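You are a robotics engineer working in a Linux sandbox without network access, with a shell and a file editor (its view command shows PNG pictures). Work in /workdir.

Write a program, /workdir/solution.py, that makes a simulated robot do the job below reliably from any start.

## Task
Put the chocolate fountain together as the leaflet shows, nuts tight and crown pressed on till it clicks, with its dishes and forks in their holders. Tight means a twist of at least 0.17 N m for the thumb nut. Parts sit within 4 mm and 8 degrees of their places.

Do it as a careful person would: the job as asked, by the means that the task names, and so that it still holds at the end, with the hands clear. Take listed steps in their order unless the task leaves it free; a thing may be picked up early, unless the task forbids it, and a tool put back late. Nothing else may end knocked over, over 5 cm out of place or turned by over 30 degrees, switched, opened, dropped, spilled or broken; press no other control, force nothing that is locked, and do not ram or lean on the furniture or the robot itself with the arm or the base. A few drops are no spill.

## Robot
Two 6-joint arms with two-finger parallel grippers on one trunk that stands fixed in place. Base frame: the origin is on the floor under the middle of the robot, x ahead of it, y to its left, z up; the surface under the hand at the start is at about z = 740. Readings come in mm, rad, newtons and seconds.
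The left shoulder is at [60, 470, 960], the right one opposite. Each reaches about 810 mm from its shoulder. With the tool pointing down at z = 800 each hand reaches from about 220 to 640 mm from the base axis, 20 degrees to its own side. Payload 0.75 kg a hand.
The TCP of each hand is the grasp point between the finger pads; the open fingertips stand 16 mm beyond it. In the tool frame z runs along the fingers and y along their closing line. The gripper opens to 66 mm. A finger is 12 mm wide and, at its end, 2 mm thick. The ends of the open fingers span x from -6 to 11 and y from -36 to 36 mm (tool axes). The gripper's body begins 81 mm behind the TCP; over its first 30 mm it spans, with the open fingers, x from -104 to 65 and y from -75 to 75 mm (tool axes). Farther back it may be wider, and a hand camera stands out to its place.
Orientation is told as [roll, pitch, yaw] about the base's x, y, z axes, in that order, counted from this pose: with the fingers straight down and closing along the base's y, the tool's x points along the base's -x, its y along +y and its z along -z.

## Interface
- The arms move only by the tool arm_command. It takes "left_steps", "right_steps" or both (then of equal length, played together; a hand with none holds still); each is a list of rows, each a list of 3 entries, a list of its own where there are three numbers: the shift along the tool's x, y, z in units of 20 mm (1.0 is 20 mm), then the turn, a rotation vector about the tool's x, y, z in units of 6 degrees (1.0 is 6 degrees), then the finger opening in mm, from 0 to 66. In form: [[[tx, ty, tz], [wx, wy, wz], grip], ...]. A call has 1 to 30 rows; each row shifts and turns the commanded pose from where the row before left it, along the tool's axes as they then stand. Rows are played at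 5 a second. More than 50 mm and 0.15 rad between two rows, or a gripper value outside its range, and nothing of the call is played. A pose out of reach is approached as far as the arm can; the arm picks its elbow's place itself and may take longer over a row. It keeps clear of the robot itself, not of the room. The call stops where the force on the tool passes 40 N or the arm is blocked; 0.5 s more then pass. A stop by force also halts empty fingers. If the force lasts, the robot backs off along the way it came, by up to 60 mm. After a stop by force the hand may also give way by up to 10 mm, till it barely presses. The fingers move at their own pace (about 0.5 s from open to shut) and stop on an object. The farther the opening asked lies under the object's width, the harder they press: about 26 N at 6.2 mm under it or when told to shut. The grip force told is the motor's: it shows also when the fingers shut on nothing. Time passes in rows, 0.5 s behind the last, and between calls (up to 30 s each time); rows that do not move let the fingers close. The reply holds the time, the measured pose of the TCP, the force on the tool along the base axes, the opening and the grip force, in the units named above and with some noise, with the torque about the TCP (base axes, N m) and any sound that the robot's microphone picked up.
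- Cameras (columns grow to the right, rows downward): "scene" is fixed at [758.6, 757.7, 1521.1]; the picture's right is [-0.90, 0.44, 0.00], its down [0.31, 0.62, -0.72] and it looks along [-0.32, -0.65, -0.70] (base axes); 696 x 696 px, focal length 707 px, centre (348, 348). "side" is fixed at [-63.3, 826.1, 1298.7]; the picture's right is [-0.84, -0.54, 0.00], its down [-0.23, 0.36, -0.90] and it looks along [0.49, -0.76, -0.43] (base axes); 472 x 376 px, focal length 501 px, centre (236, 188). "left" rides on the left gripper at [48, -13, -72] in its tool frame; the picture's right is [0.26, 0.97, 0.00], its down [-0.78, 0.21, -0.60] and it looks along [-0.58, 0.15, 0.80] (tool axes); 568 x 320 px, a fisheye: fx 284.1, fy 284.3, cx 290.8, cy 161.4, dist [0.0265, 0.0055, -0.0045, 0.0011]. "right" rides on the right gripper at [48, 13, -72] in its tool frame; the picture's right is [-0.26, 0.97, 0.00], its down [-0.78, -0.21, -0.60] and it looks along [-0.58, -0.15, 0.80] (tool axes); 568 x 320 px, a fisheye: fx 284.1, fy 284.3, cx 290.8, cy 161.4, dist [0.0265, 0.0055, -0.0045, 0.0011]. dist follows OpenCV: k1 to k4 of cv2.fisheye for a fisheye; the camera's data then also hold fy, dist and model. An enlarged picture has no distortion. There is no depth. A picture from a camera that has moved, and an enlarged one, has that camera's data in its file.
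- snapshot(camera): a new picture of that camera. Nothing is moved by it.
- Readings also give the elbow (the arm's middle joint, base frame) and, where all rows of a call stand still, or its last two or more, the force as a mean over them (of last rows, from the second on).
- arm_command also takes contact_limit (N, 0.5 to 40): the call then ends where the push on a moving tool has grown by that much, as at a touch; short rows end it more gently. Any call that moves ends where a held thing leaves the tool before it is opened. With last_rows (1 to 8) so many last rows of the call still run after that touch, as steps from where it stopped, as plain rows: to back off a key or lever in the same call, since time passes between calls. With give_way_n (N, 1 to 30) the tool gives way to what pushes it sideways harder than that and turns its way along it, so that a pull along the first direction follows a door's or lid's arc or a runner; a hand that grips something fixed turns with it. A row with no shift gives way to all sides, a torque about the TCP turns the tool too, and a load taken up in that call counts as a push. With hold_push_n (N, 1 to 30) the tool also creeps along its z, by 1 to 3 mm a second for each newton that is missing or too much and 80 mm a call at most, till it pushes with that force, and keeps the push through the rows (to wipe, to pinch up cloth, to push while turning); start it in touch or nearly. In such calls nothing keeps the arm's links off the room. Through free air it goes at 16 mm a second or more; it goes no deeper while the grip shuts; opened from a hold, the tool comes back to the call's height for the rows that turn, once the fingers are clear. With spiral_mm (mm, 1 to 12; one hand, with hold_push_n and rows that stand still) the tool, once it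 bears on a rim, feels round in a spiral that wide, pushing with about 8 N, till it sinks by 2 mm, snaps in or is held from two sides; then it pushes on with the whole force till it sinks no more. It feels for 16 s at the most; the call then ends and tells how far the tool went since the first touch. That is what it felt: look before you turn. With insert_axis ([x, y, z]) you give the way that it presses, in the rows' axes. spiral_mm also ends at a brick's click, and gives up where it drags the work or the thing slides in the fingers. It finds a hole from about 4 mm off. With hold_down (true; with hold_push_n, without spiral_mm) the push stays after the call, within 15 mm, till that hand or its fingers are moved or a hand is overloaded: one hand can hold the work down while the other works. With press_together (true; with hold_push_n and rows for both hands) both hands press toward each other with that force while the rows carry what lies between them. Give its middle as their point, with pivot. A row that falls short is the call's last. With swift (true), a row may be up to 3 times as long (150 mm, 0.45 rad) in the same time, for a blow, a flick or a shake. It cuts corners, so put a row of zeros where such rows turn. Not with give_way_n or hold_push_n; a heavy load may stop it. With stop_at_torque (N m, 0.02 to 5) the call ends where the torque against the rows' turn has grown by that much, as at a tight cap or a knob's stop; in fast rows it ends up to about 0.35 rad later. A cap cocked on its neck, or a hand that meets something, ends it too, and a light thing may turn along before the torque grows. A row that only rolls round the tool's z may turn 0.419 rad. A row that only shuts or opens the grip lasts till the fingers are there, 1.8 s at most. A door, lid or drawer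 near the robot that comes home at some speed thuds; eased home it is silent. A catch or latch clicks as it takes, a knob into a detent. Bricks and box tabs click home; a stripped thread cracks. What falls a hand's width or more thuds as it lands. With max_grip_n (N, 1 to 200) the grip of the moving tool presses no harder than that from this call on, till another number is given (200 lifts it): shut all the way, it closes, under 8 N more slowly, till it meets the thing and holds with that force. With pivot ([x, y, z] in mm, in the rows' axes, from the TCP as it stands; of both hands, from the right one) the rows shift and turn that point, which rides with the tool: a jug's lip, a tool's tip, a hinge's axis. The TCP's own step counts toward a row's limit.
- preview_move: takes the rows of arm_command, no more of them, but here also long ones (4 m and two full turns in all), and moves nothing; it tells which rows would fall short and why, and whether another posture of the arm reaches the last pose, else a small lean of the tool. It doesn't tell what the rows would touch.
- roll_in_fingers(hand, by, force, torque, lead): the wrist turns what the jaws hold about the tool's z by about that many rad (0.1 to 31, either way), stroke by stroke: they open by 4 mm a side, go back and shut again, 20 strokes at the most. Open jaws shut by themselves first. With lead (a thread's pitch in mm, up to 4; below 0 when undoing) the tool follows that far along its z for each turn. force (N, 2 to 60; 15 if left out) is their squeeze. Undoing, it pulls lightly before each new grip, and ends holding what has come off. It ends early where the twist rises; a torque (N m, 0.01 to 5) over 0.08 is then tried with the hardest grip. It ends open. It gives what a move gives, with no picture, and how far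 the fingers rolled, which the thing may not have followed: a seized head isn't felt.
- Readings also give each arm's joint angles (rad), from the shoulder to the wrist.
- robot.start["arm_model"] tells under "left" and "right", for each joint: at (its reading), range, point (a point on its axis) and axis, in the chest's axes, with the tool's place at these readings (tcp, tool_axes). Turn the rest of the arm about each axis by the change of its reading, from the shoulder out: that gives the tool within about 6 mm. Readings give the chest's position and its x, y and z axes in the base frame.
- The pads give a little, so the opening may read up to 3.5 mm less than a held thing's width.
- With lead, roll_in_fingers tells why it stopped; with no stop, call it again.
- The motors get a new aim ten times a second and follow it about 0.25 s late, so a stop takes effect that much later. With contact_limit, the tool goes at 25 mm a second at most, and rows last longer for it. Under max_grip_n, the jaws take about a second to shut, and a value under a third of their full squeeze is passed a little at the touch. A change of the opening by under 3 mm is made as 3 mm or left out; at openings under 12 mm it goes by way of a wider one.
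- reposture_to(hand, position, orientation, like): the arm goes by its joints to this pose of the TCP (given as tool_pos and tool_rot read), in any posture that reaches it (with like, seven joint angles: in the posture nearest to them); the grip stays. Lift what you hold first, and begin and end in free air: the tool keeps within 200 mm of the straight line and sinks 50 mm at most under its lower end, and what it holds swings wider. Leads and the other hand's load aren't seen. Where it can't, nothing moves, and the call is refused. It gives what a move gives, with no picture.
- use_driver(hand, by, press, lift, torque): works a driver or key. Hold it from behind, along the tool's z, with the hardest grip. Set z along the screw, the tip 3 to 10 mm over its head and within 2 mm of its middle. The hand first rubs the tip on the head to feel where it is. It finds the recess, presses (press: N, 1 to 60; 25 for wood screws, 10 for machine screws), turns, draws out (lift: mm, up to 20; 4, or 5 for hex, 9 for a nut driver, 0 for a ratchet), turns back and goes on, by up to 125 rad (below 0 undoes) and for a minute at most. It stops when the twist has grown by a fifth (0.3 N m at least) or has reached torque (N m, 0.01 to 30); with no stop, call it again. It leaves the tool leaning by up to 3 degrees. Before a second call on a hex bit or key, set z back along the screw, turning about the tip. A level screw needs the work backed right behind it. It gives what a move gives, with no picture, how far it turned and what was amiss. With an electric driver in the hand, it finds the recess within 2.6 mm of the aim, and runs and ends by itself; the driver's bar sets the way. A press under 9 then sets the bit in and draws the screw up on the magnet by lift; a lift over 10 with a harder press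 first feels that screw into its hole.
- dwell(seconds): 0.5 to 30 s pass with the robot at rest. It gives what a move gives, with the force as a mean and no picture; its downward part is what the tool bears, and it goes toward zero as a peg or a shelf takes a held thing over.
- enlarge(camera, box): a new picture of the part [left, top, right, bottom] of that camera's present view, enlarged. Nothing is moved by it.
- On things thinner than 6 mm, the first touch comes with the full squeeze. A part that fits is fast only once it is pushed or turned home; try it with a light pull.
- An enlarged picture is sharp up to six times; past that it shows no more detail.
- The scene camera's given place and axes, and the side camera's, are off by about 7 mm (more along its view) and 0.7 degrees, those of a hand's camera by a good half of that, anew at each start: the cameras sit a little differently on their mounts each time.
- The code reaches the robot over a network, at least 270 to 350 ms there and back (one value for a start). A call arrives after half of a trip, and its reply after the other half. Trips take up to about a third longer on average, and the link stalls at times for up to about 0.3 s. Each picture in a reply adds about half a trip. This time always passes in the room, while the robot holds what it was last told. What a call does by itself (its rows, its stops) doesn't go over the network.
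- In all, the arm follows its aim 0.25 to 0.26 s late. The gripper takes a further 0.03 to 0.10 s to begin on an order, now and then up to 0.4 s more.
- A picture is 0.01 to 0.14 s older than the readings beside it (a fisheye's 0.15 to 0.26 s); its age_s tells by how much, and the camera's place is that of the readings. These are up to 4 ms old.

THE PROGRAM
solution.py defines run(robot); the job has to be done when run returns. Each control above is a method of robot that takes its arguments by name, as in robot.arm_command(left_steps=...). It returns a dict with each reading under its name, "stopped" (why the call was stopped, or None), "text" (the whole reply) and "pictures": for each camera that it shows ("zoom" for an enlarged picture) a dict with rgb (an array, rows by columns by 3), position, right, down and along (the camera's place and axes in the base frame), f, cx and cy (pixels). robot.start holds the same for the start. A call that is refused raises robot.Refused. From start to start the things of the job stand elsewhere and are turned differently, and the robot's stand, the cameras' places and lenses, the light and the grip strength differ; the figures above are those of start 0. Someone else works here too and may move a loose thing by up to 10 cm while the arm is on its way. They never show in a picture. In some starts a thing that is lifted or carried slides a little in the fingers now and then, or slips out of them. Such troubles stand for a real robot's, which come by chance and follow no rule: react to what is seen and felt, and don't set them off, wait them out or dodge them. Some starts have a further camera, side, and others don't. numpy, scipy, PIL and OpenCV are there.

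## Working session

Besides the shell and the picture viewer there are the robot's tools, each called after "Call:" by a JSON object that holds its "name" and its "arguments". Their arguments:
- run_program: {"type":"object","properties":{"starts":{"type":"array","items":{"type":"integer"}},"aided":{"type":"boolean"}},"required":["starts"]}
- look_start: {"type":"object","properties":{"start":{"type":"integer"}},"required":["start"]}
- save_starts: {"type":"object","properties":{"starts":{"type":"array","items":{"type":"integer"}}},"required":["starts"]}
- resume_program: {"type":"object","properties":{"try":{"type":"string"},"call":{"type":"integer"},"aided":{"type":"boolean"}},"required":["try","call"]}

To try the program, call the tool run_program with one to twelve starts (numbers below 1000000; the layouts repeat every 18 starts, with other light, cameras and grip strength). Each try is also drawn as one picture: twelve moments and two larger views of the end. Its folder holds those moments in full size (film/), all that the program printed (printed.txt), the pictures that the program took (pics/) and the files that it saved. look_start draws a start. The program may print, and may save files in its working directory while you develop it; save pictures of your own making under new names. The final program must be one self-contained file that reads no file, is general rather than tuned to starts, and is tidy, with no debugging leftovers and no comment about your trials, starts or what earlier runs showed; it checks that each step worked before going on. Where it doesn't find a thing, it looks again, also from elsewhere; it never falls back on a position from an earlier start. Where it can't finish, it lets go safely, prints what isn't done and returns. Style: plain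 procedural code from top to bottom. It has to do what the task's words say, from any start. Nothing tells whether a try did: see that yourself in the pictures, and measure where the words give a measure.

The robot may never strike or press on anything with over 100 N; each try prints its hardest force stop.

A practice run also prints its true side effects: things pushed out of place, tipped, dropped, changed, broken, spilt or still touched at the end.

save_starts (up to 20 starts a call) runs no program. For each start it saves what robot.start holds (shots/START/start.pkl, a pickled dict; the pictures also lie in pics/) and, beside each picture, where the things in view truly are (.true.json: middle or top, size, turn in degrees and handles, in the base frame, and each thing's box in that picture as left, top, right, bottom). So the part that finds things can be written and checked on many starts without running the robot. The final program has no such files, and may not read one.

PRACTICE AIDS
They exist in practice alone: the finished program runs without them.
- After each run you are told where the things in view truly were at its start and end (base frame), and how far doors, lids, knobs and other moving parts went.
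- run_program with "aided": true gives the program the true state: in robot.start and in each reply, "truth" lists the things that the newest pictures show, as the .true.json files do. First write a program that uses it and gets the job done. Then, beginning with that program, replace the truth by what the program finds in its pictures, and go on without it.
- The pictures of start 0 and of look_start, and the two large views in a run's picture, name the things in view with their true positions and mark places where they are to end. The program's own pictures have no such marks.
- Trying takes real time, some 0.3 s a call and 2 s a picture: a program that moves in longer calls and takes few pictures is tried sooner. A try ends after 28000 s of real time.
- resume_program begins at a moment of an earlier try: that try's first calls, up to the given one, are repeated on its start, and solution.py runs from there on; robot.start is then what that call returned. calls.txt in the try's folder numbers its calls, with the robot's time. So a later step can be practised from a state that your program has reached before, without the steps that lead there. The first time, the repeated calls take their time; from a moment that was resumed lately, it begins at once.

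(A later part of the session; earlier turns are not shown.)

```bash
cd /workdir; cut -c1-135 runs/046_start143/log.txt
```

```text
[335] BASE ['0.74', '0.74'] 809 [-0.06  0.05 -0.  ] lean [-0.  0.] yaw 0.01
[344] screw nut left o1 0.91 n190 [-0.7  56.12 83.71] lean [ 0.02 -0.05] yaw 0.00
[365] stroke [-1.75 -0.41  0.28] [-0.14  0.64 -0.32] w 23.5 lag 9.7 tw 0.08 g 27.8 []
[370] stroke [-1.27  0.48  0.79] [-0.75 -1.18  0.9 ] w 23.5 lag 15.0 tw 0.16 g 24.9 []
[375] stroke [-0.11  0.2   0.2 ] [-0.31  0.13  0.29] w 23.9 lag 11.6 tw 0.11 g 26.7 []
[380] stroke [-0.21 -1.61  0.21] [-0.95 -2.01  0.12] w 23.5 lag 14.7 tw 0.04 g 26.6 []
[385] stroke [-0.34 -0.46  0.4 ] [-0.14 -0.52 -0.18] w 23.9 lag 10.4 tw 0.02 g 26.8 []
[386] screw nut left o2 0.88 n182 [-1.23 56.23 83.59] lean [-0.01 -0.04] yaw -0.00
[392] stroke [ 1.17 -0.91 -0.16] [-0.21 -1.23 -0.56] w 23.5 lag 10.7 tw 0.09 g 26.3 []
[397] stroke [-1.09  0.24 -0.5 ] [ 0.55  0.72 -0.5 ] w 23.9 lag 11.4 tw 0.04 g 26.3 []
[402] stroke [-0.03 -0.77 -0.39] [-0.06 -0.18 -0.29] w 23.5 lag 12.9 tw 0.04 g 26.6 []
[407] stroke [ 0.19  0.02 -0.08] [-0.11 -0.47 -0.59] w 23.9 lag 14.2 tw 0.09 g 26.3 []
[412] stroke [-0.19 -1.17 -0.88] [-0.09 -1.   -1.09] w 23.5 lag 10.3 tw -0.04 g 27.0 []
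[413] screw nut left o3 0.89 n168 [-1.12 56.47 82.83] lean [-0.05 -0.04] yaw -0.00
[419] stroke [ 0.44 -1.11 -1.24] [-0.32 -1.37 -1.62] w 23.9 lag 8.0 tw 0.08 g 26.3 []
[424] stroke [ 0.39 -0.91  0.08] [-0.56 -0.67  0.18] w 23.5 lag 7.0 tw 0.05 g 26.5 []
[429] stroke [ 0.55 -1.11  0.47] [-0.58 -1.11  0.3 ] w 23.9 lag 4.0 tw -0.04 g 27.0 []
[434] stroke [1.01 1.04 0.26] [-0.13 -0.37 -0.02] w 23.5 lag 7.7 tw 0.09 g 26.3 []
[439] stroke [ 0.01 -0.59 -0.74] [-0.4  -0.86 -1.34] w 23.9 lag 6.1 tw 0.00 g 26.8 []
[440] screw nut left o4 0.93 n163 [-1.73 56.23 82.25] lean [ 0.01 -0.05] yaw 0.00
[445] stroke [ 0.11 -0.75 -0.76] [ 0.39 -0.72 -0.86] w 23.5 lag 4.5 tw -0.08 g 27.1 []
[451] stroke [ 0.04 -1.04 -0.16] [ 0.13 -0.34 -0.45] w 23.9 lag 2.3 tw 0.03 g 26.3 []
[456] stroke [1.06 0.37 0.34] [ 0.6   0.35 -0.04] w 23.5 lag 4.9 tw 0.10 g 27.0 []
[461] stroke [ 0.01 -1.74 -0.46] [-0.81 -0.62 -1.66] w 23.9 lag 6.3 tw 0.09 g 26.1 []
[466] stroke [-1.15 -1.65 -0.97] [-1.09 -0.89 -1.48] w 23.7 lag 8.4 tw -0.01 g 26.7 []
[467] screw nut left o5 0.89 n159 [-2.35 57.16 81.63] lean [-0.05 -0.06] yaw -0.00
[472] stroke [ 0.18 -0.25 -0.36] [-0.72 -2.11 -0.92] w 23.5 lag 2.3 tw 0.04 g 26.6 []
[478] stroke [ 0.28  0.24 -0.15] [ 0.1  -0.43 -0.66] w 23.9 lag 7.5 tw -0.01 g 26.4 []
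[483] stroke [ 0.85  0.66 -0.36] [ 0.12 -0.13 -0.86] w 23.5 lag 8.5 tw 0.06 g 26.8 []
[488] stroke [ 0.76 -0.16 -0.85] [-1.   -2.5  -1.02] w 23.5 lag 6.2 tw 0.08 g 27.6 []
[493] stroke [ 0.63 -0.21 -1.96] [-0.04 -0.45 -1.35] w 23.9 lag 5.1 tw 0.08 g 26.7 []
[494] screw nut left o6 0.92 n148 [-2.88 56.43 80.67] lean [-0.01 -0.02] yaw -0.00
[500] stroke [ 0.09 -0.24 -0.5 ] [ 0.52  0.11 -0.82] w 23.5 lag 7.7 tw 0.02 g 26.8 []
[505] stroke [-0.16  0.07  0.5 ] [0.21 0.09 0.2 ] w 23.9 lag 11.8 tw 0.10 g 26.6 []
[510] stroke [ 0.21 -1.12 -0.7 ] [-0.47 -1.05 -1.08] w 23.5 lag 7.8 tw 0.11 g 26.3 []
[515] stroke [-0.19 -0.85  1.01] [-1.38 -3.01  0.45] w 23.2 lag 10.7 tw 0.05 g 24.7 []
[520] stroke [ 0.39 -0.22 -1.11] [-0.43 -0.45 -1.5 ] w 23.9 lag 6.0 tw 0.09 g 27.0 []
[521] screw nut left o7 0.92 n151 [-3.12 56.72 80.37] lean [-0.01 -0.02] yaw -0.00
[527] stroke [ 0.06 -0.21 -1.01] [-0.13 -0.3  -1.32] w 23.5 lag 2.7 tw -0.00 g 26.4 []
[532] stroke [-0.   -1.04 -0.2 ] [-0.28 -0.71 -0.4 ] w 23.9 lag 8.6 tw 0.13 g 26.7 []
[537] stroke [-0.38 -0.63  0.39] [-0.19 -0.73  0.3 ] w 23.7 lag 5.3 tw 0.02 g 27.3 []
[542] stroke [-0.61  0.02 -0.02] [-0.41 -0.64 -0.19] w 23.7 lag 3.5 tw 0.08 g 28.4 []
[547] stroke [ 0.02 -0.81 -0.61] [-0.92 -1.03 -0.71] w 23.9 lag 2.7 tw 0.07 g 28.3 []
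[548] screw nut left o8 0.90 n148 [-3.49 56.89 79.53] lean [-0.02 -0.03] yaw -0.00
[554] stroke [-0.06 -0.27  0.76] [ 0.16 -0.22  0.47] w 23.5 lag 2.8 tw -0.02 g 26.3 []
[559] stroke [-0.2   0.14 -0.96] [-0.85 -2.22 -1.22] w 23.5 lag 8.4 tw 0.03 g 24.7 []
[564] stroke [-0.48 -0.88 -0.15] [-0.05 -0.2  -0.74] w 23.9 lag 5.3 tw 0.06 g 26.8 []
[569] stroke [ 0.17  0.68 -0.95] [ 0.1   0.84 -0.95] w 23.7 lag 10.3 tw 0.12 g 26.8 []
[574] stroke [ 1.7  -0.49 -0.53] [-1.32 -2.98 -1.09] w 23.2 lag 5.5 tw 0.05 g 27.9 []
[575] screw nut left o9 0.89 n147 [-3.76 56.97 79.16] lean [-0.02 -0.02] yaw -0.00
[580] stroke [-0.86 -0.77  0.35] [ 0.05 -0.65  0.09] w 23.9 lag 7.7 tw 0.05 g 27.0 []
[584] stroke [ 0.1  -0.24 -0.85] [-0.22 -0.14 -0.99] w 23.7 lag -2.6 tw -0.08 g 27.3 []
[587] stroke [ 0.48  1.79 -1.61] [ 0.26  1.68 -1.93] w 23.7 lag -1.0 tw -0.02 g 27.9 []
[591] stroke [-0.02  0.57  0.17] [ 0.21  0.59 -0.38] w 23.7 lag 12.4 tw 0.01 g 27.5 []
[592] screw nut left o10 0.88 n148 [-4.   57.19 78.89] lean [-0.02 -0.02] yaw -0.00
[598] stroke [ 0.65 -0.67 -0.54] [-0.03 -0.83 -0.63] w 23.7 lag 10.6 tw 0.01 g 28.0 []
[601] stroke [-0.75 -0.01 -0.16] [-0.06  0.73 -0.33] w 23.7 lag 11.5 tw 0.03 g 27.5 []
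[604] stroke [ 0.56 -0.09  1.02] [-0.02 -0.54  0.51] w 23.5 lag 12.6 tw 0.13 g 27.2 []
[608] stroke [ 0.49  1.38 -2.35] [ 0.68  0.75 -1.97] w 23.9 lag 11.7 tw 0.06 g 26.6 []
[610] screw nut left o11 0.95 n147 [-4.01 57.21 78.78] lean [-0.02 -0.04] yaw -0.00
[615] stroke [-0.55 -0.39 -0.46] [-0.21  0.03 -0.23] w 23.5 lag 4.1 tw -0.02 g 26.3 []
[618] stroke [0.31 0.04 0.75] [-0.23 -0.97  0.61] w 23.7 lag 12.9 tw 0.10 g 26.5 []
[622] stroke [0.55 0.06 1.34] [0.08 0.04 1.  ] w 23.7 lag 12.0 tw 0.11 g 27.9 []
[625] stroke [ 0.74 -0.19  0.98] [-0.76 -1.52  0.86] w 23.5 lag 12.1 tw 0.02 g 27.2 []
[627] screw nut left o12 0.93 n145 [-3.71 57.5  78.69] lean [-0.04 -0.08] yaw -0.00
[632] stroke [-0.58 -1.57 -0.86] [-0.22 -1.15 -1.24] w 23.9 lag 9.2 tw -0.00 g 27.0 []
[635] stroke [ 0.24 -1.27  0.36] [-0.24 -1.34  0.21] w 23.5 lag 10.3 tw 0.01 g 25.8 []
[639] stroke [-0.38  0.02  0.31] [-0.27  0.06  0.28] w 23.9 lag 7.0 tw -0.04 g 26.8 []
[642] stroke [0.83 0.75 0.88] [-0.08  0.54  0.23] w 23.7 lag 15.0 tw 0.10 g 27.7 []
[644] screw nut left o13 0.89 n141 [-4.02 57.24 78.37] lean [-0.02 -0.07] yaw -0.00
[649] stroke [-0.03 -1.64 -0.84] [-0.7  -1.32 -0.63] w 23.7 lag 6.8 tw 0.11 g 27.6 []
[652] stroke [0.25 0.38 0.25] [-0.63  0.05 -0.22] w 23.7 lag 10.9 tw 0.01 g 28.0 []
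[656] stroke [-0.96  0.3  -2.01] [-0.28  0.97 -1.65] w 23.5 lag 10.4 tw 0.09 g 27.4 []
[660] stroke [ 0.92 -0.81  0.99] [-0.96 -1.24 -0.05] w 23.9 lag 15.1 tw 0.05 g 26.4 []
[662] screw nut left o14 0.92 n142 [-4.66 57.44 77.89] lean [-0.   -0.03] yaw -0.00
[666] stroke [0.02 0.14 0.04] [ 0.06 -0.5   0.46] w 23.7 lag 14.1 tw 0.07 g 27.0 []
[670] stroke [ 0.05 -2.2   0.75] [-0.55 -3.35  0.55] w 23.2 lag 13.5 tw 0.11 g 27.1 []
[674] stroke [0.77 1.59 0.  ] [-0.61 -2.27  0.33] w 23.5 lag 12.4 tw 0.21 g 25.7 []
[677] stroke [ 1.2   1.21 -0.34] [-0.69 -1.65 -0.93] w 23.5 lag 19.9 tw 0.19 g 25.5 []
[678] screw nut left o15 0.92 n141 [-4.39 57.99 78.38] lean [-0.03 -0.06] yaw -0.00
[684] stroke [-0.54  0.16 -0.07] [-0.35 -2.27  0.19] w 23.5 lag 21.2 tw 0.14 g 25.5 []
[687] stroke [ 0.32 -0.55  0.95] [-0.56 -2.78  0.94] w 23.7 lag 26.2 tw 0.29 g 25.9 []
[691] stroke [-0.51  0.89 -1.03] [-1.05 -2.26 -1.2 ] w 23.9 lag 19.9 tw 0.28 g 27.7 []
[694] stroke [-0.24 -0.34 -0.15] [-1.95 -3.6  -0.2 ] w 23.7 lag 13.4 tw 0.14 g 27.8 []
[696] screw nut left o16 0.91 n140 [-4.63 57.62 77.74] lean [-0.01 -0.  ] yaw -0.00
[701] stroke [ 0.57 -0.11 -0.45] [-0.32 -4.16 -0.29] w 23.2 lag 21.1 tw 0.16 g 26.6 []
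[704] stroke [1.05 0.16 0.15] [-0.43 -3.41  0.44] w 23.5 lag 26.2 tw 0.25 g 25.8 []
[708] stroke [0.98 0.34 1.23] [-0.65 -2.8   0.53] w 23.9 lag 24.1 tw 0.23 g 26.9 []
[712] stroke [ 0.4  -1.17  0.37] [-2.2  -4.62  0.82] w 23.5 lag 15.3 tw 0.13 g 26.3 []
[713] screw nut left o17 0.91 n132 [-4.78 57.29 77.62] lean [0.   0.03] yaw -0.00
[727] BASE ['0.77', '0.77'] 845 [-2.53  1.66 -0.  ] lean [-0.  0.] yaw 1.57
[727] MEASURED bowl [ 0.7  -0.05  0.12] [-0.03 -0.02] [3, 3]
[727] MEASURED tower [-0.18  0.29 -0.03] [0.03 0.13] [3, 3]
[727] CHECKPOINT 02 call 363
[727] CHECKPOINT end call 363
```

```bash
cd /workdir; for d in runs/044_start*; do echo "$d: $(grep -h 'TROUBLE\|CLEARING' $d/log.txt | cut -c1-75 | sed 's/TROUBLE the //' | head -6 | tr '\n' '|')"; done; grep -h "peck" runs/044_start*/log.txt | wc -l; grep -n "say(\|note(\|note_scene(\|checkpoint(\|m0 =\|before =\|end = swing" src/*.py | cut -c1-170
```

```text
runs/044_start127: 
runs/044_start132: [1165] fountain is not where it was|[1178] right nut is not seen on its stud|[1200] right nut is not seen on its stud|[1222] right nut is not seen on its stud|[1244] right nut is not seen on its stud|
runs/044_start134: [1288] auger is not where it was|[1333] auger is not where it was|[2385] auger is not to be found|[2456] auger is not where it was|[3582] auger is not to be found|
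runs/044_start135: 
runs/044_start139: [166] bowl has slipped out of the left hand|[1490] bowl is not to be found|[2883] bowl is not to be found|[4327] bowl is not to be found|
runs/044_start143: [197] left arm was stopped in row 9 (left hand): the held thing|[565] left hand has lost hold of its nut|[667] left hand has lost hold of its nut|[722] left hand has lost hold of its nut|[815] left hand has lost hold of its nut|
runs/044_start522: [405] left hand has lost hold of its nut|
runs/044_start525: [236] nut is not where it was|[566] left arm was stopped in row 3 (left hand): the held thing|[650] left arm was stopped in row 3 (left hand): the held thing|
runs/044_start527: 
runs/044_start533: [1246] right nut does not run down its stud|[1268] right nut is not seen on its stud|[1290] right nut is not seen on its stud|[1311] right nut is not seen on its stud|[1333] right nut is not seen on its stud|
runs/044_start534: [64] CLEARING right the right arm was stopped in row 5 (right hand): the ar|[66] CLEARING right the right arm was stopped in row 4 (right hand): the ar|[70] CLEARING right the right arm was stopped in row 1 (right hand): the ar|[73] CLEARING right the right arm was stopped in row 1 (right hand): the ar|
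runs/044_start537: [651] left hand has lost hold of its nut|[735] left hand has lost hold of its nut|[2166] TROUBLE no hand can bring the fork to its place|[2166] TROUBLE no hand can bring the fork to its place|[2166] TROUBLE no hand can bring the fork to its place|
139
src/60_seeing.py:105:    say("MOUNT", hand, np.array([f["found"] for f in fits]), ptxt(best["pose"]))
src/60_seeing.py:232:        say("BASE", ["%.2f" % f["found"] for f in fits], best["count"], ptxt(best["pose"]))
src/67_fallen.py:85:    say("TILE", name, tile, ["%.2f n%d" % (f["found"], f["count"]) for f in fits], [v["id"] for v in views])
src/67_fallen.py:92:            note("fallen", thing, views[-1], best); note("fallen close", thing, views[-1], close)
src/67_fallen.py:107:                say("NOLOOK", trouble)
src/80_handling.py:26:    for v in views: note("lean", thing, v, best)
src/80_handling.py:44:    if best: note("above", thing, view, best)
src/80_handling.py:72:    note("close", thing, view, best)
src/80_handling.py:97:        note("held", thing, view, tried)
src/80_handling.py:124:        for v in views: note("swing", fork, v, best)
src/80_handling.py:173:    say('miss', miss_of(hand, M, TIP)[0], 'width', width)
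src/85_seating.py:25:            say("  scene fails", view["name"], scene["found"], scene["count"])
src/85_seating.py:27:        note_scene(view, scene, thing)
src/85_seating.py:31:        note("measure", thing, view, own)
src/85_seating.py:39:    say("MEASURED", thing["name"], (thing["pose"] - goal)[:3, 3], thing["pose"][:2, 2] / RAD, votes)
src/85_seating.py:91:        before = thing["pose"].copy()
src/85_seating.py:94:        say("peck aim", (aim - goal)[:2, 3], "hover", (before - goal)[:3, 3], "got", off, force(hand))
src/88_fastening.py:33:    m0 = miss_of(hand, nut_grip(nut, back[-1]), CORNER)[0]
src/88_fastening.py:34:    end = swing_round(hand, nut, forth, NUT_SHUT, nudge=nudge)
src/88_fastening.py:36:    say('stroke', m0, miss_of(hand, nut_grip(nut, forth[-1]), CORNER)[0], 'w', arms[hand]['width'], 'lag %.1f tw %.2f' % (end[5] * 1000, twist), 'g
src/88_fastening.py:46:        note("screw", nut, view, best)
src/88_fastening.py:117:        say('press', push, carry(tool_pose(hand), CORNER) - top, force(hand), arms[hand]['width'])
src/90_job.py:69:        say("PLAN", step["name"], hand, "direct" if direct else "relay", thing["spare grasps"], thing["pose"][:3, 3], spot[:3, 3])
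src/90_job.py:97:        checkpoint("%02dp" % [s is step for s in STEPS].index(True))
src/90_job.py:149:                say("CLEARING", hand, trouble)
src/90_job.py:158:                    checkpoint("%02d" % [s is step for s in STEPS].index(True))
src/90_job.py:161:                say("TROUBLE", trouble)
src/90_job.py:170:        checkpoint("cal")
```

```bash
cd /workdir && grep -H "FAILED\|scene fails" runs/044_start*/log.txt | cut -c1-120 | head -20; grep -H MOUNT runs/044_start134/log.txt | cut -c1-200; for d in runs/044_start*; do echo $d $(grep "\] close" $d/log.txt | grep -v "fork\|auger" | awk -F'[][]' '{split($4,a," "); printf "%s ", a[3]}' | cut -c1-170); done; for d in runs/044_start*; do echo $d $(grep "\] close" $d/log.txt | grep "fork\|auger" | awk -F'[][]' '{split($4,a," "); split($3,b," "); printf "%s:%s ", b[5],a[3]}' | cut -c1-230); done
```

```text
runs/044_start127/log.txt:[1171]   scene fails right 0.0 0
runs/044_start127/log.txt:[1178]   scene fails right 0.0 0
runs/044_start127/log.txt:[1532]   scene fails scene 0.0 0
runs/044_start127/log.txt:[1538]   scene fails scene 0.0 0
runs/044_start127/log.txt:[1934]   scene fails left 0.3723929188521614 64
runs/044_start127/log.txt:[2017]   scene fails left 0.3202765219773299 44
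runs/044_start127/log.txt:[2025]   scene fails left 0.2896969263618167 61
runs/044_start127/log.txt:[2153]   scene fails left 0.2843288520880395 7
runs/044_start127/log.txt:[2160]   scene fails left 0.3626788730609922 16
runs/044_start132/log.txt:[655]   scene fails scene 0.37537291948814555 863
runs/044_start134/log.txt:[778]   scene fails right 0.389005179008061 177
runs/044_start135/log.txt:[1101]   scene fails right 0.0 0
runs/044_start135/log.txt:[1107]   scene fails right 0.0 0
runs/044_start135/log.txt:[1128]   scene fails right 0.0 0
runs/044_start135/log.txt:[1135]   scene fails right 0.0 0
runs/044_start135/log.txt:[1695]   scene fails right 0.3455025843644684 68
runs/044_start135/log.txt:[1932]   scene fails left 0.0 0
runs/044_start135/log.txt:[1940]   scene fails left 0.3900841501735429 10
runs/044_start139/log.txt:[6384]   scene fails right 0.0 0
runs/044_start139/log.txt:[6390]   scene fails right 0.0 0
runs/044_start134/log.txt:[34] MOUNT left [0.9  0.9  0.79 0.79 0.79 0.9  0.7  0.7  0.58 0.51] [ 0.08 -0.89 -5.74] lean [-0.73 -0.33] yaw 0.29
runs/044_start134/log.txt:[74] MOUNT right [0.94 0.94 0.81 0.81 0.72 0.76 0.7  0.93 0.81 0.68] [ 1.44  5.28 -0.49] lean [-0.89  0.2 ] yaw -0.06
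runs/044_start127 -0.25 -0.84 -0.21 -0.41 -0.64 -0.66 -1.24 -1.1 0.49 -0.07 0.1 0.17 -0.73 -0.9 -0.98 -1.04 -1.53 -1.53 0.24 0.18 -0.48 -0.56
runs/044_start132 -0.42 -0.68 -0.62 -0.55 -4.24 -4.33 -0.15 0.01 0.01 0.21 0.2 0.06
runs/044_start134 -1.71 -1.76 -1.4 -1.71 0.88 0.88 -1.81 -1.62 -0.88 -0.92 -1.75 -1.91
runs/044_start135 0.02 -0.33 -0.63 -0.61 0.77 0.58 0.23 0.05 -0.29 0.1 1.2 1.34 -0.22 -0.32 -0.84 -0.96 -0.53 -0.59 0.16 0.18 -0.09 0.18 -0.69 -0.8
runs/044_start139 -1.33 -1.52 -14.84 -14.86 -0.21 -0.47 0.21 -0.35 -0.37 -0.78 -0.43 -0.49 0.65 1.45 -0.28 -0.42 -0.38 -0.66 0.07 0.18 1.01 1.05 -0.57 -0.69 0.24 0.26
runs/044_start143 -0.12 -0.21 -0.54 -0.66 -0.38 -0.77 -0.69 -0.87
runs/044_start522 -1.51 -1.76 0.33 0.16 -4.16 -4.84 -0.32 -0.37 -0.63 -0.44 -0.52 -0.32 -0.07 -0.28 -0.28 0. -0.72 -0.84 0.24 -0.06 -2.17 -2.05 -0.8 -0.55
runs/044_start525 -1.13 -1.59 -1.14 -1.18 -0.59 -0.72 0.21 0.48 0.27 0.63 -1.09 -1.25 -1.79 -1.23 -1.76 -1.77 -1.6 -1.74 0.19 0.39 1.21 1.47 -1.24 -1.51
runs/044_start527 -0.36 -0.79 -0.36 -0.78 -0.95 -0.91 0.07 0.75 -0.21 -0.42 -0.68 -0.64 0.14 -0.05 0.45 0.52 -1.76 -1.85 -0.16 -0.31
runs/044_start533 -1.01 -0.8 -0.41 -0.65 0.43 0.42 -0.94 -1.22 0.15 0.2
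runs/044_start534
runs/044_start537 -1.25 -1.58 -0.64 -0.75 0.83 0.4 -0.75 -0.78 -0.64 -0.6 0.9 1.11 -1.09 -1.52 -0.99 -1.22 -1.46 -1.64 -1.32 -1.13 -0.41 -0.58 -0.37 -0.52
runs/044_start127 0.65:-0.06 0.69:-0.12 0.87:-0.63 0.93:-0.34 0.79:11.64 0.85:11.72 0.86:-0.66 0.92:-0.59 0.81:-0.18 0.92:0.17 0.78:10.82 0.88:10.61 0.88:0.28 0.94:0.11
runs/044_start132
runs/044_start134 0.29:-0.21 0.34:-1. 0.31:-0.54
runs/044_start135 0.73:-0.09 0.75:0.22 0.86:0.27 0.95:0.67 0.79:12.14 0.96:11.96 0.79:-0.26 0.91:-0.14 0.85:0.17 0.93:0.11 0.79:0.11 0.96:0.91 0.89:12.32 0.96:12.22 0.91:12.17 0.95:12.28
runs/044_start139 0.72:0. 0.71:-0.19 0.89:-0.52 0.93:-0.59 0.85:12.25 0.85:12.03 0.89:11.92 0.91:12.13 0.87:-0.51 0.92:-0.71 0.75:-0.56 0.83:-0.93 0.87:0.34 0.89:0.76
runs/044_start143
runs/044_start522 0.73:0.29 0.74:0.18 0.72:-0.46 0.91:-1.28 0.70:10.26 0.66:10.8 0.62:0.14 0.86:-1.42 0.64:11.48 0.73:11.1 0.62:12.06 0.76:11.76 0.64:13.68 0.57:13.16 0.73:-0.78 0.94:-1.21 0.89:-0.88 0.98:-1.08
runs/044_start525 0.66:-0.63 0.66:-1.13 0.89:0.34 0.91:0.31 0.80:12.62 0.86:11.28 0.82:12.49 0.87:11.43 0.76:14.73 0.74:14.52 0.82:-0.7 0.89:-0.44 0.82:-0.41 0.86:-0.04 0.79:0.41 0.90:1.
runs/044_start527 0.79:0.41 0.79:0.34 0.89:0.48 0.92:0.78 0.89:12.93 0.86:12.1 0.84:12.35 0.89:12.33 0.83:12.29 0.87:12.02 0.87:-0.3 0.90:-0.05 0.81:-0.47 0.87:-0.16 0.80:-0.15 0.87:0.15 0.80:11.55 0.87:11.84
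runs/044_start533
runs/044_start534
runs/044_start537 0.64:-0.47 0.66:-1.46 0.87:-1.67 0.91:-1.35 0.82:11.51 0.90:11.57 0.82:-1.37 0.89:-1.66 0.72:-1.17 0.93:-1.6
```

```bash
cd /workdir && cat src/10_math.py; sed -n 1,58p src/20_shapes.py; sed -n 1,94p src/30_vision.py
```

```text
import itertools

import numpy as np
import cv2
from scipy.spatial import ConvexHull
from scipy.spatial.transform import Rotation


# ---------------------------------------------------------------- frames

EX, EY, EZ = np.eye(3)
DOWN = np.diag([-1.0, 1.0, -1.0])
RAD = np.pi / 180
norm = np.linalg.norm


def unit(v):
    return v / np.maximum(norm(v, axis=-1, keepdims=True), 1e-12)


def turn(w):
    return cv2.Rodrigues(np.array(w, float))[0]


def turn_of(R):
    return Rotation.from_matrix(R).as_rotvec()


def frame(p=(0, 0, 0), R=None):
    M = np.eye(4)
    M[:3, 3] = p
    if R is not None:
        M[:3, :3] = R
    return M


def inverse(M):
    return frame(-M[:3, :3].T @ M[:3, 3], M[:3, :3].T)


def carry(M, P):
    return np.asarray(P, float) @ M[:3, :3].T + M[:3, 3]


def shifted(M, d):
    return frame(M[:3, 3] + d, M[:3, :3])


def turned(M, w, about=None):
    """M turned by the rotation vector w about a point, its own origin by default."""
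    c = M[:3, 3] if about is None else np.asarray(about, float)
    R = turn(w)
    return frame(c + R @ (M[:3, 3] - c), R @ M[:3, :3])


def upright(p, yaw=0.0):
    return frame(p, turn(EZ * yaw))


def yaw_of(M):
    return np.arctan2(M[1, 0], M[0, 0])


def lean_of(M):
    return np.arccos(np.clip(M[2, 2], -1, 1))


def wrap(a, period=2 * np.pi):
    return (a + period / 2) % period - period / 2


def swing(a, b):
    """The smallest rotation vector that takes direction a to direction b."""
    c = np.cross(a, b)
    return unit(c) * np.arctan2(norm(c), np.dot(a, b))


def blend(A, B, t):
    w = turn_of(B[:3, :3] @ A[:3, :3].T)
    return frame(A[:3, 3] + t * (B[:3, 3] - A[:3, 3]), turn(t * w) @ A[:3, :3])


def tool_axes(heading, tilt):
    """Fingers tilted up from straight down toward a heading, closing along a level line."""
    return turn(EZ * heading) @ turn(-EY * tilt) @ DOWN


# ---------------------------------------------------------------- shapes (mm, z up from the foot)

def make_shape(middle, size, rings=(), sides=(), lines=(), cones=(), hulls=(), bulk=()):
    """A shape within size of its middle: edges to look for (rings, outlines of cones, lines), surfaces that hide things
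    (cones, convex hulls) and the room it takes up (blocks)."""
    return {"middle": np.array(middle, float), "size": size, "rings": np.array(rings, float).reshape(-1, 4),
            "sides": np.array(sides, float).reshape(-1, 6), "lines": np.array(lines, float).reshape(-1, 2, 3),
            "cones": np.array(cones, float).reshape(-1, 6), "hulls": list(hulls), "bulk": np.array(bulk, float).reshape(-1, 9)}


def block(r, z0, z1, x=0, y=0, half=(0, 0), hollow=-1e4):
    """An upright block: all within r of a rectangle, but for a hollow round its middle. The last number is its yaw."""
    return (x, y, *half, r, hollow, z0, z1, 0)


def lathe(profile, x=0, y=0):
    return [(x, y, *a, *b) for a, b in zip(profile, profile[1:])]


def rings_at(points, x=0, y=0):
    return [(x, y, r, z) for r, z in points]


def outline(corners, z):
    return [((*corners[i - 1], z), (*corners[i], z)) for i in range(len(corners))]


def hull(points):
    return np.unique(np.round(ConvexHull(np.array(points, float)).equations, 6), axis=0)


def prism(corners, z0, z1):
    return hull([(*p, z) for p in corners for z in (z0, z1)])


def oblong(x0, x1, y0, y1):
    return [(x0, y0), (x1, y0), (x1, y1), (x0, y1)]


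def turned_part(profile, rings, sides, bulk):
    r, h = np.max(profile, axis=0)
    return make_shape((0, 0, h / 2), np.hypot(r, h / 2), rings_at([profile[i] for i in rings]),
                      [lathe(profile)[i] for i in sides], cones=lathe(profile), bulk=bulk)


STUDS = [(0, 56), (0, -56)]
RINGS = [(0, 152), (0, -152)]
SOCKETS = [(64, 124), (-64, 124), (64, -124), (-64, -124)]
RACK = np.array([145, 0, 0])
RACK_HOLES = [(0, 0), (0, 60), (0, 120), (0, 180)]
AUGER_HOLE = (0, -60)
TRAY_TOP, SOCKET_TOP, MOTOR_TOP, STUD_TOP, FLANGE_TOP, TOWER_TOP = 12, 52, 70, 92, 78, 243
MAT_THICKNESS, MAT_EDGE = 12, -214
TWOFOLD = ("bowl", "tower")
SLENDER = {"auger": 3 * RAD, "fork": 8 * RAD}



# ---------------------------------------------------------------- pictures

def make_view(picture):
    """A picture with its camera's pose and lens, and a smoothed copy for finding edges."""
    axes = np.array([picture["right"], picture["down"], picture["along"]], float).T
    u, _, vt = np.linalg.svd(axes)
    rgb = np.ascontiguousarray(picture["rgb"], np.uint8)
    soft = cv2.GaussianBlur(rgb.astype(np.float32), (0, 0), 0.9)
    return {"rgb": rgb, "soft": 16 * np.sqrt(soft + 12), "pose": frame(picture["position"], u @ vt),
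            "f": np.array([picture["f"], picture.get("fy", picture["f"])]),
            "c": np.array([picture["cx"], picture["cy"]]) - 0.5,
            "dist": picture.get("dist") if picture.get("model") == "fisheye" else None, "screens": [], "doubt": 0.12}


def project(view, P):
    Q = (np.asarray(P, float) - view["pose"][:3, 3]) @ view["pose"][:3, :3]
    if view["dist"] is None:
        return Q[..., :2] / np.maximum(Q[..., 2:], 1.0) * view["f"] + view["c"]
    r = np.maximum(norm(Q[..., :2], axis=-1, keepdims=True), 1e-9)
    a = np.arctan2(r, Q[..., 2:])
    bent = a * np.polyval(np.append(view["dist"][::-1], 1), a * a)
    return Q[..., :2] / r * bent * view["f"] + view["c"]


def sight(view, uv):
    """Directions of the lines of sight through pixels."""
    d = (np.asarray(uv, float) - view["c"]) / view["f"]
    if view["dist"] is not None:
        bent = np.maximum(norm(d, axis=-1, keepdims=True), 1e-9)
        a = bent
        for _ in range(5):
            a = bent / np.polyval(np.append(view["dist"][::-1], 1), a * a)
        d = np.concatenate([d / bent * np.sin(a), np.cos(a)], -1)
    else:
        d = unit(np.concatenate([d, np.ones_like(d[..., :1])], -1))
    return d @ view["pose"][:3, :3].T


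def at_height(view, uv, z):
    d, eye = sight(view, uv), view["pose"][:3, 3]
    return eye + d * (z - eye[2]) / np.minimum(d[..., 2:], -1e-3)


def in_picture(view, uv, margin=3):
    h, w = view["rgb"].shape[:2]
    return (uv[..., 0] > margin) & (uv[..., 0] < w - 1 - margin) & (uv[..., 1] > margin) & (uv[..., 1] < h - 1 - margin)


def pixels(image, uv):
    flat = np.asarray(uv, np.float32).reshape(len(uv), -1, 2)
    got = cv2.remap(image, flat[..., 0], flat[..., 1], cv2.INTER_LINEAR, borderMode=cv2.BORDER_REPLICATE)
    return got.reshape(uv.shape[:-1] + image.shape[2:])


def px_per_mm(view, p):
    return view["f"][0] / norm(np.asarray(p) - view["pose"][:3, 3])


# ---------------------------------------------------------------- what hides what

def hidden_by(shape, P, eye, skin=0.8):
    """Which points a shape hides from an eye, all in the shape's own frame."""
    reach = norm(eye - P, axis=1)
    D = (eye - P) / reach[:, None]
    hidden = np.zeros(len(P), bool)
    cones = shape["cones"]
    if len(cones):
        x, y, r0, z0, r1, z1 = (c[None] for c in cones.T)
        px, py, pz = P[:, :1] - x, P[:, 1:2] - y, P[:, 2:]
        dx, dy, dz = D[:, :1], D[:, 1:2], D[:, 2:]
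        flat = np.abs(z1 - z0) < 1e-6
        t = (z0 - pz) / np.where(np.abs(dz) < 1e-9, 1e-9, dz)
        r = np.hypot(px + t * dx, py + t * dy)
        hit = flat & (t > skin) & (t < reach[:, None]) & (r > np.minimum(r0, r1) - 1e-6) & (r < np.maximum(r0, r1))
        k = (r1 - r0) / np.where(flat, 1, z1 - z0)
        here = r0 + k * (pz - z0) - 0.05
        a = dx * dx + dy * dy - (k * dz) ** 2
        a = np.where(np.abs(a) < 1e-9, 1e-9, a)
        b = px * dx + py * dy - here * k * dz
        square = b * b - a * (px * px + py * py - here * here)
        root = np.sqrt(np.maximum(square, 0))
        for t in ((-b - root) / a, (-b + root) / a):
            z = pz + t * dz
            hit |= ~flat & (square > 0) & (t > skin) & (t < reach[:, None]) & ((z - z0) * (z - z1) < 0)
        hidden |= hit.any(1)
    for planes in shape["hulls"]:
        out, rate = P @ planes[:, :3].T + planes[:, 3] + 0.05, D @ planes[:, :3].T
        t = -out / np.where(np.abs(rate) < 1e-9, 1e-9, rate)
        enter = np.where(rate < 0, t, -1e9).max(1)
        leave = np.where(rate >= 0, t, 1e9).min(1)
        hidden |= (enter < leave) & (leave > skin) & (enter < reach)
    return hidden
```

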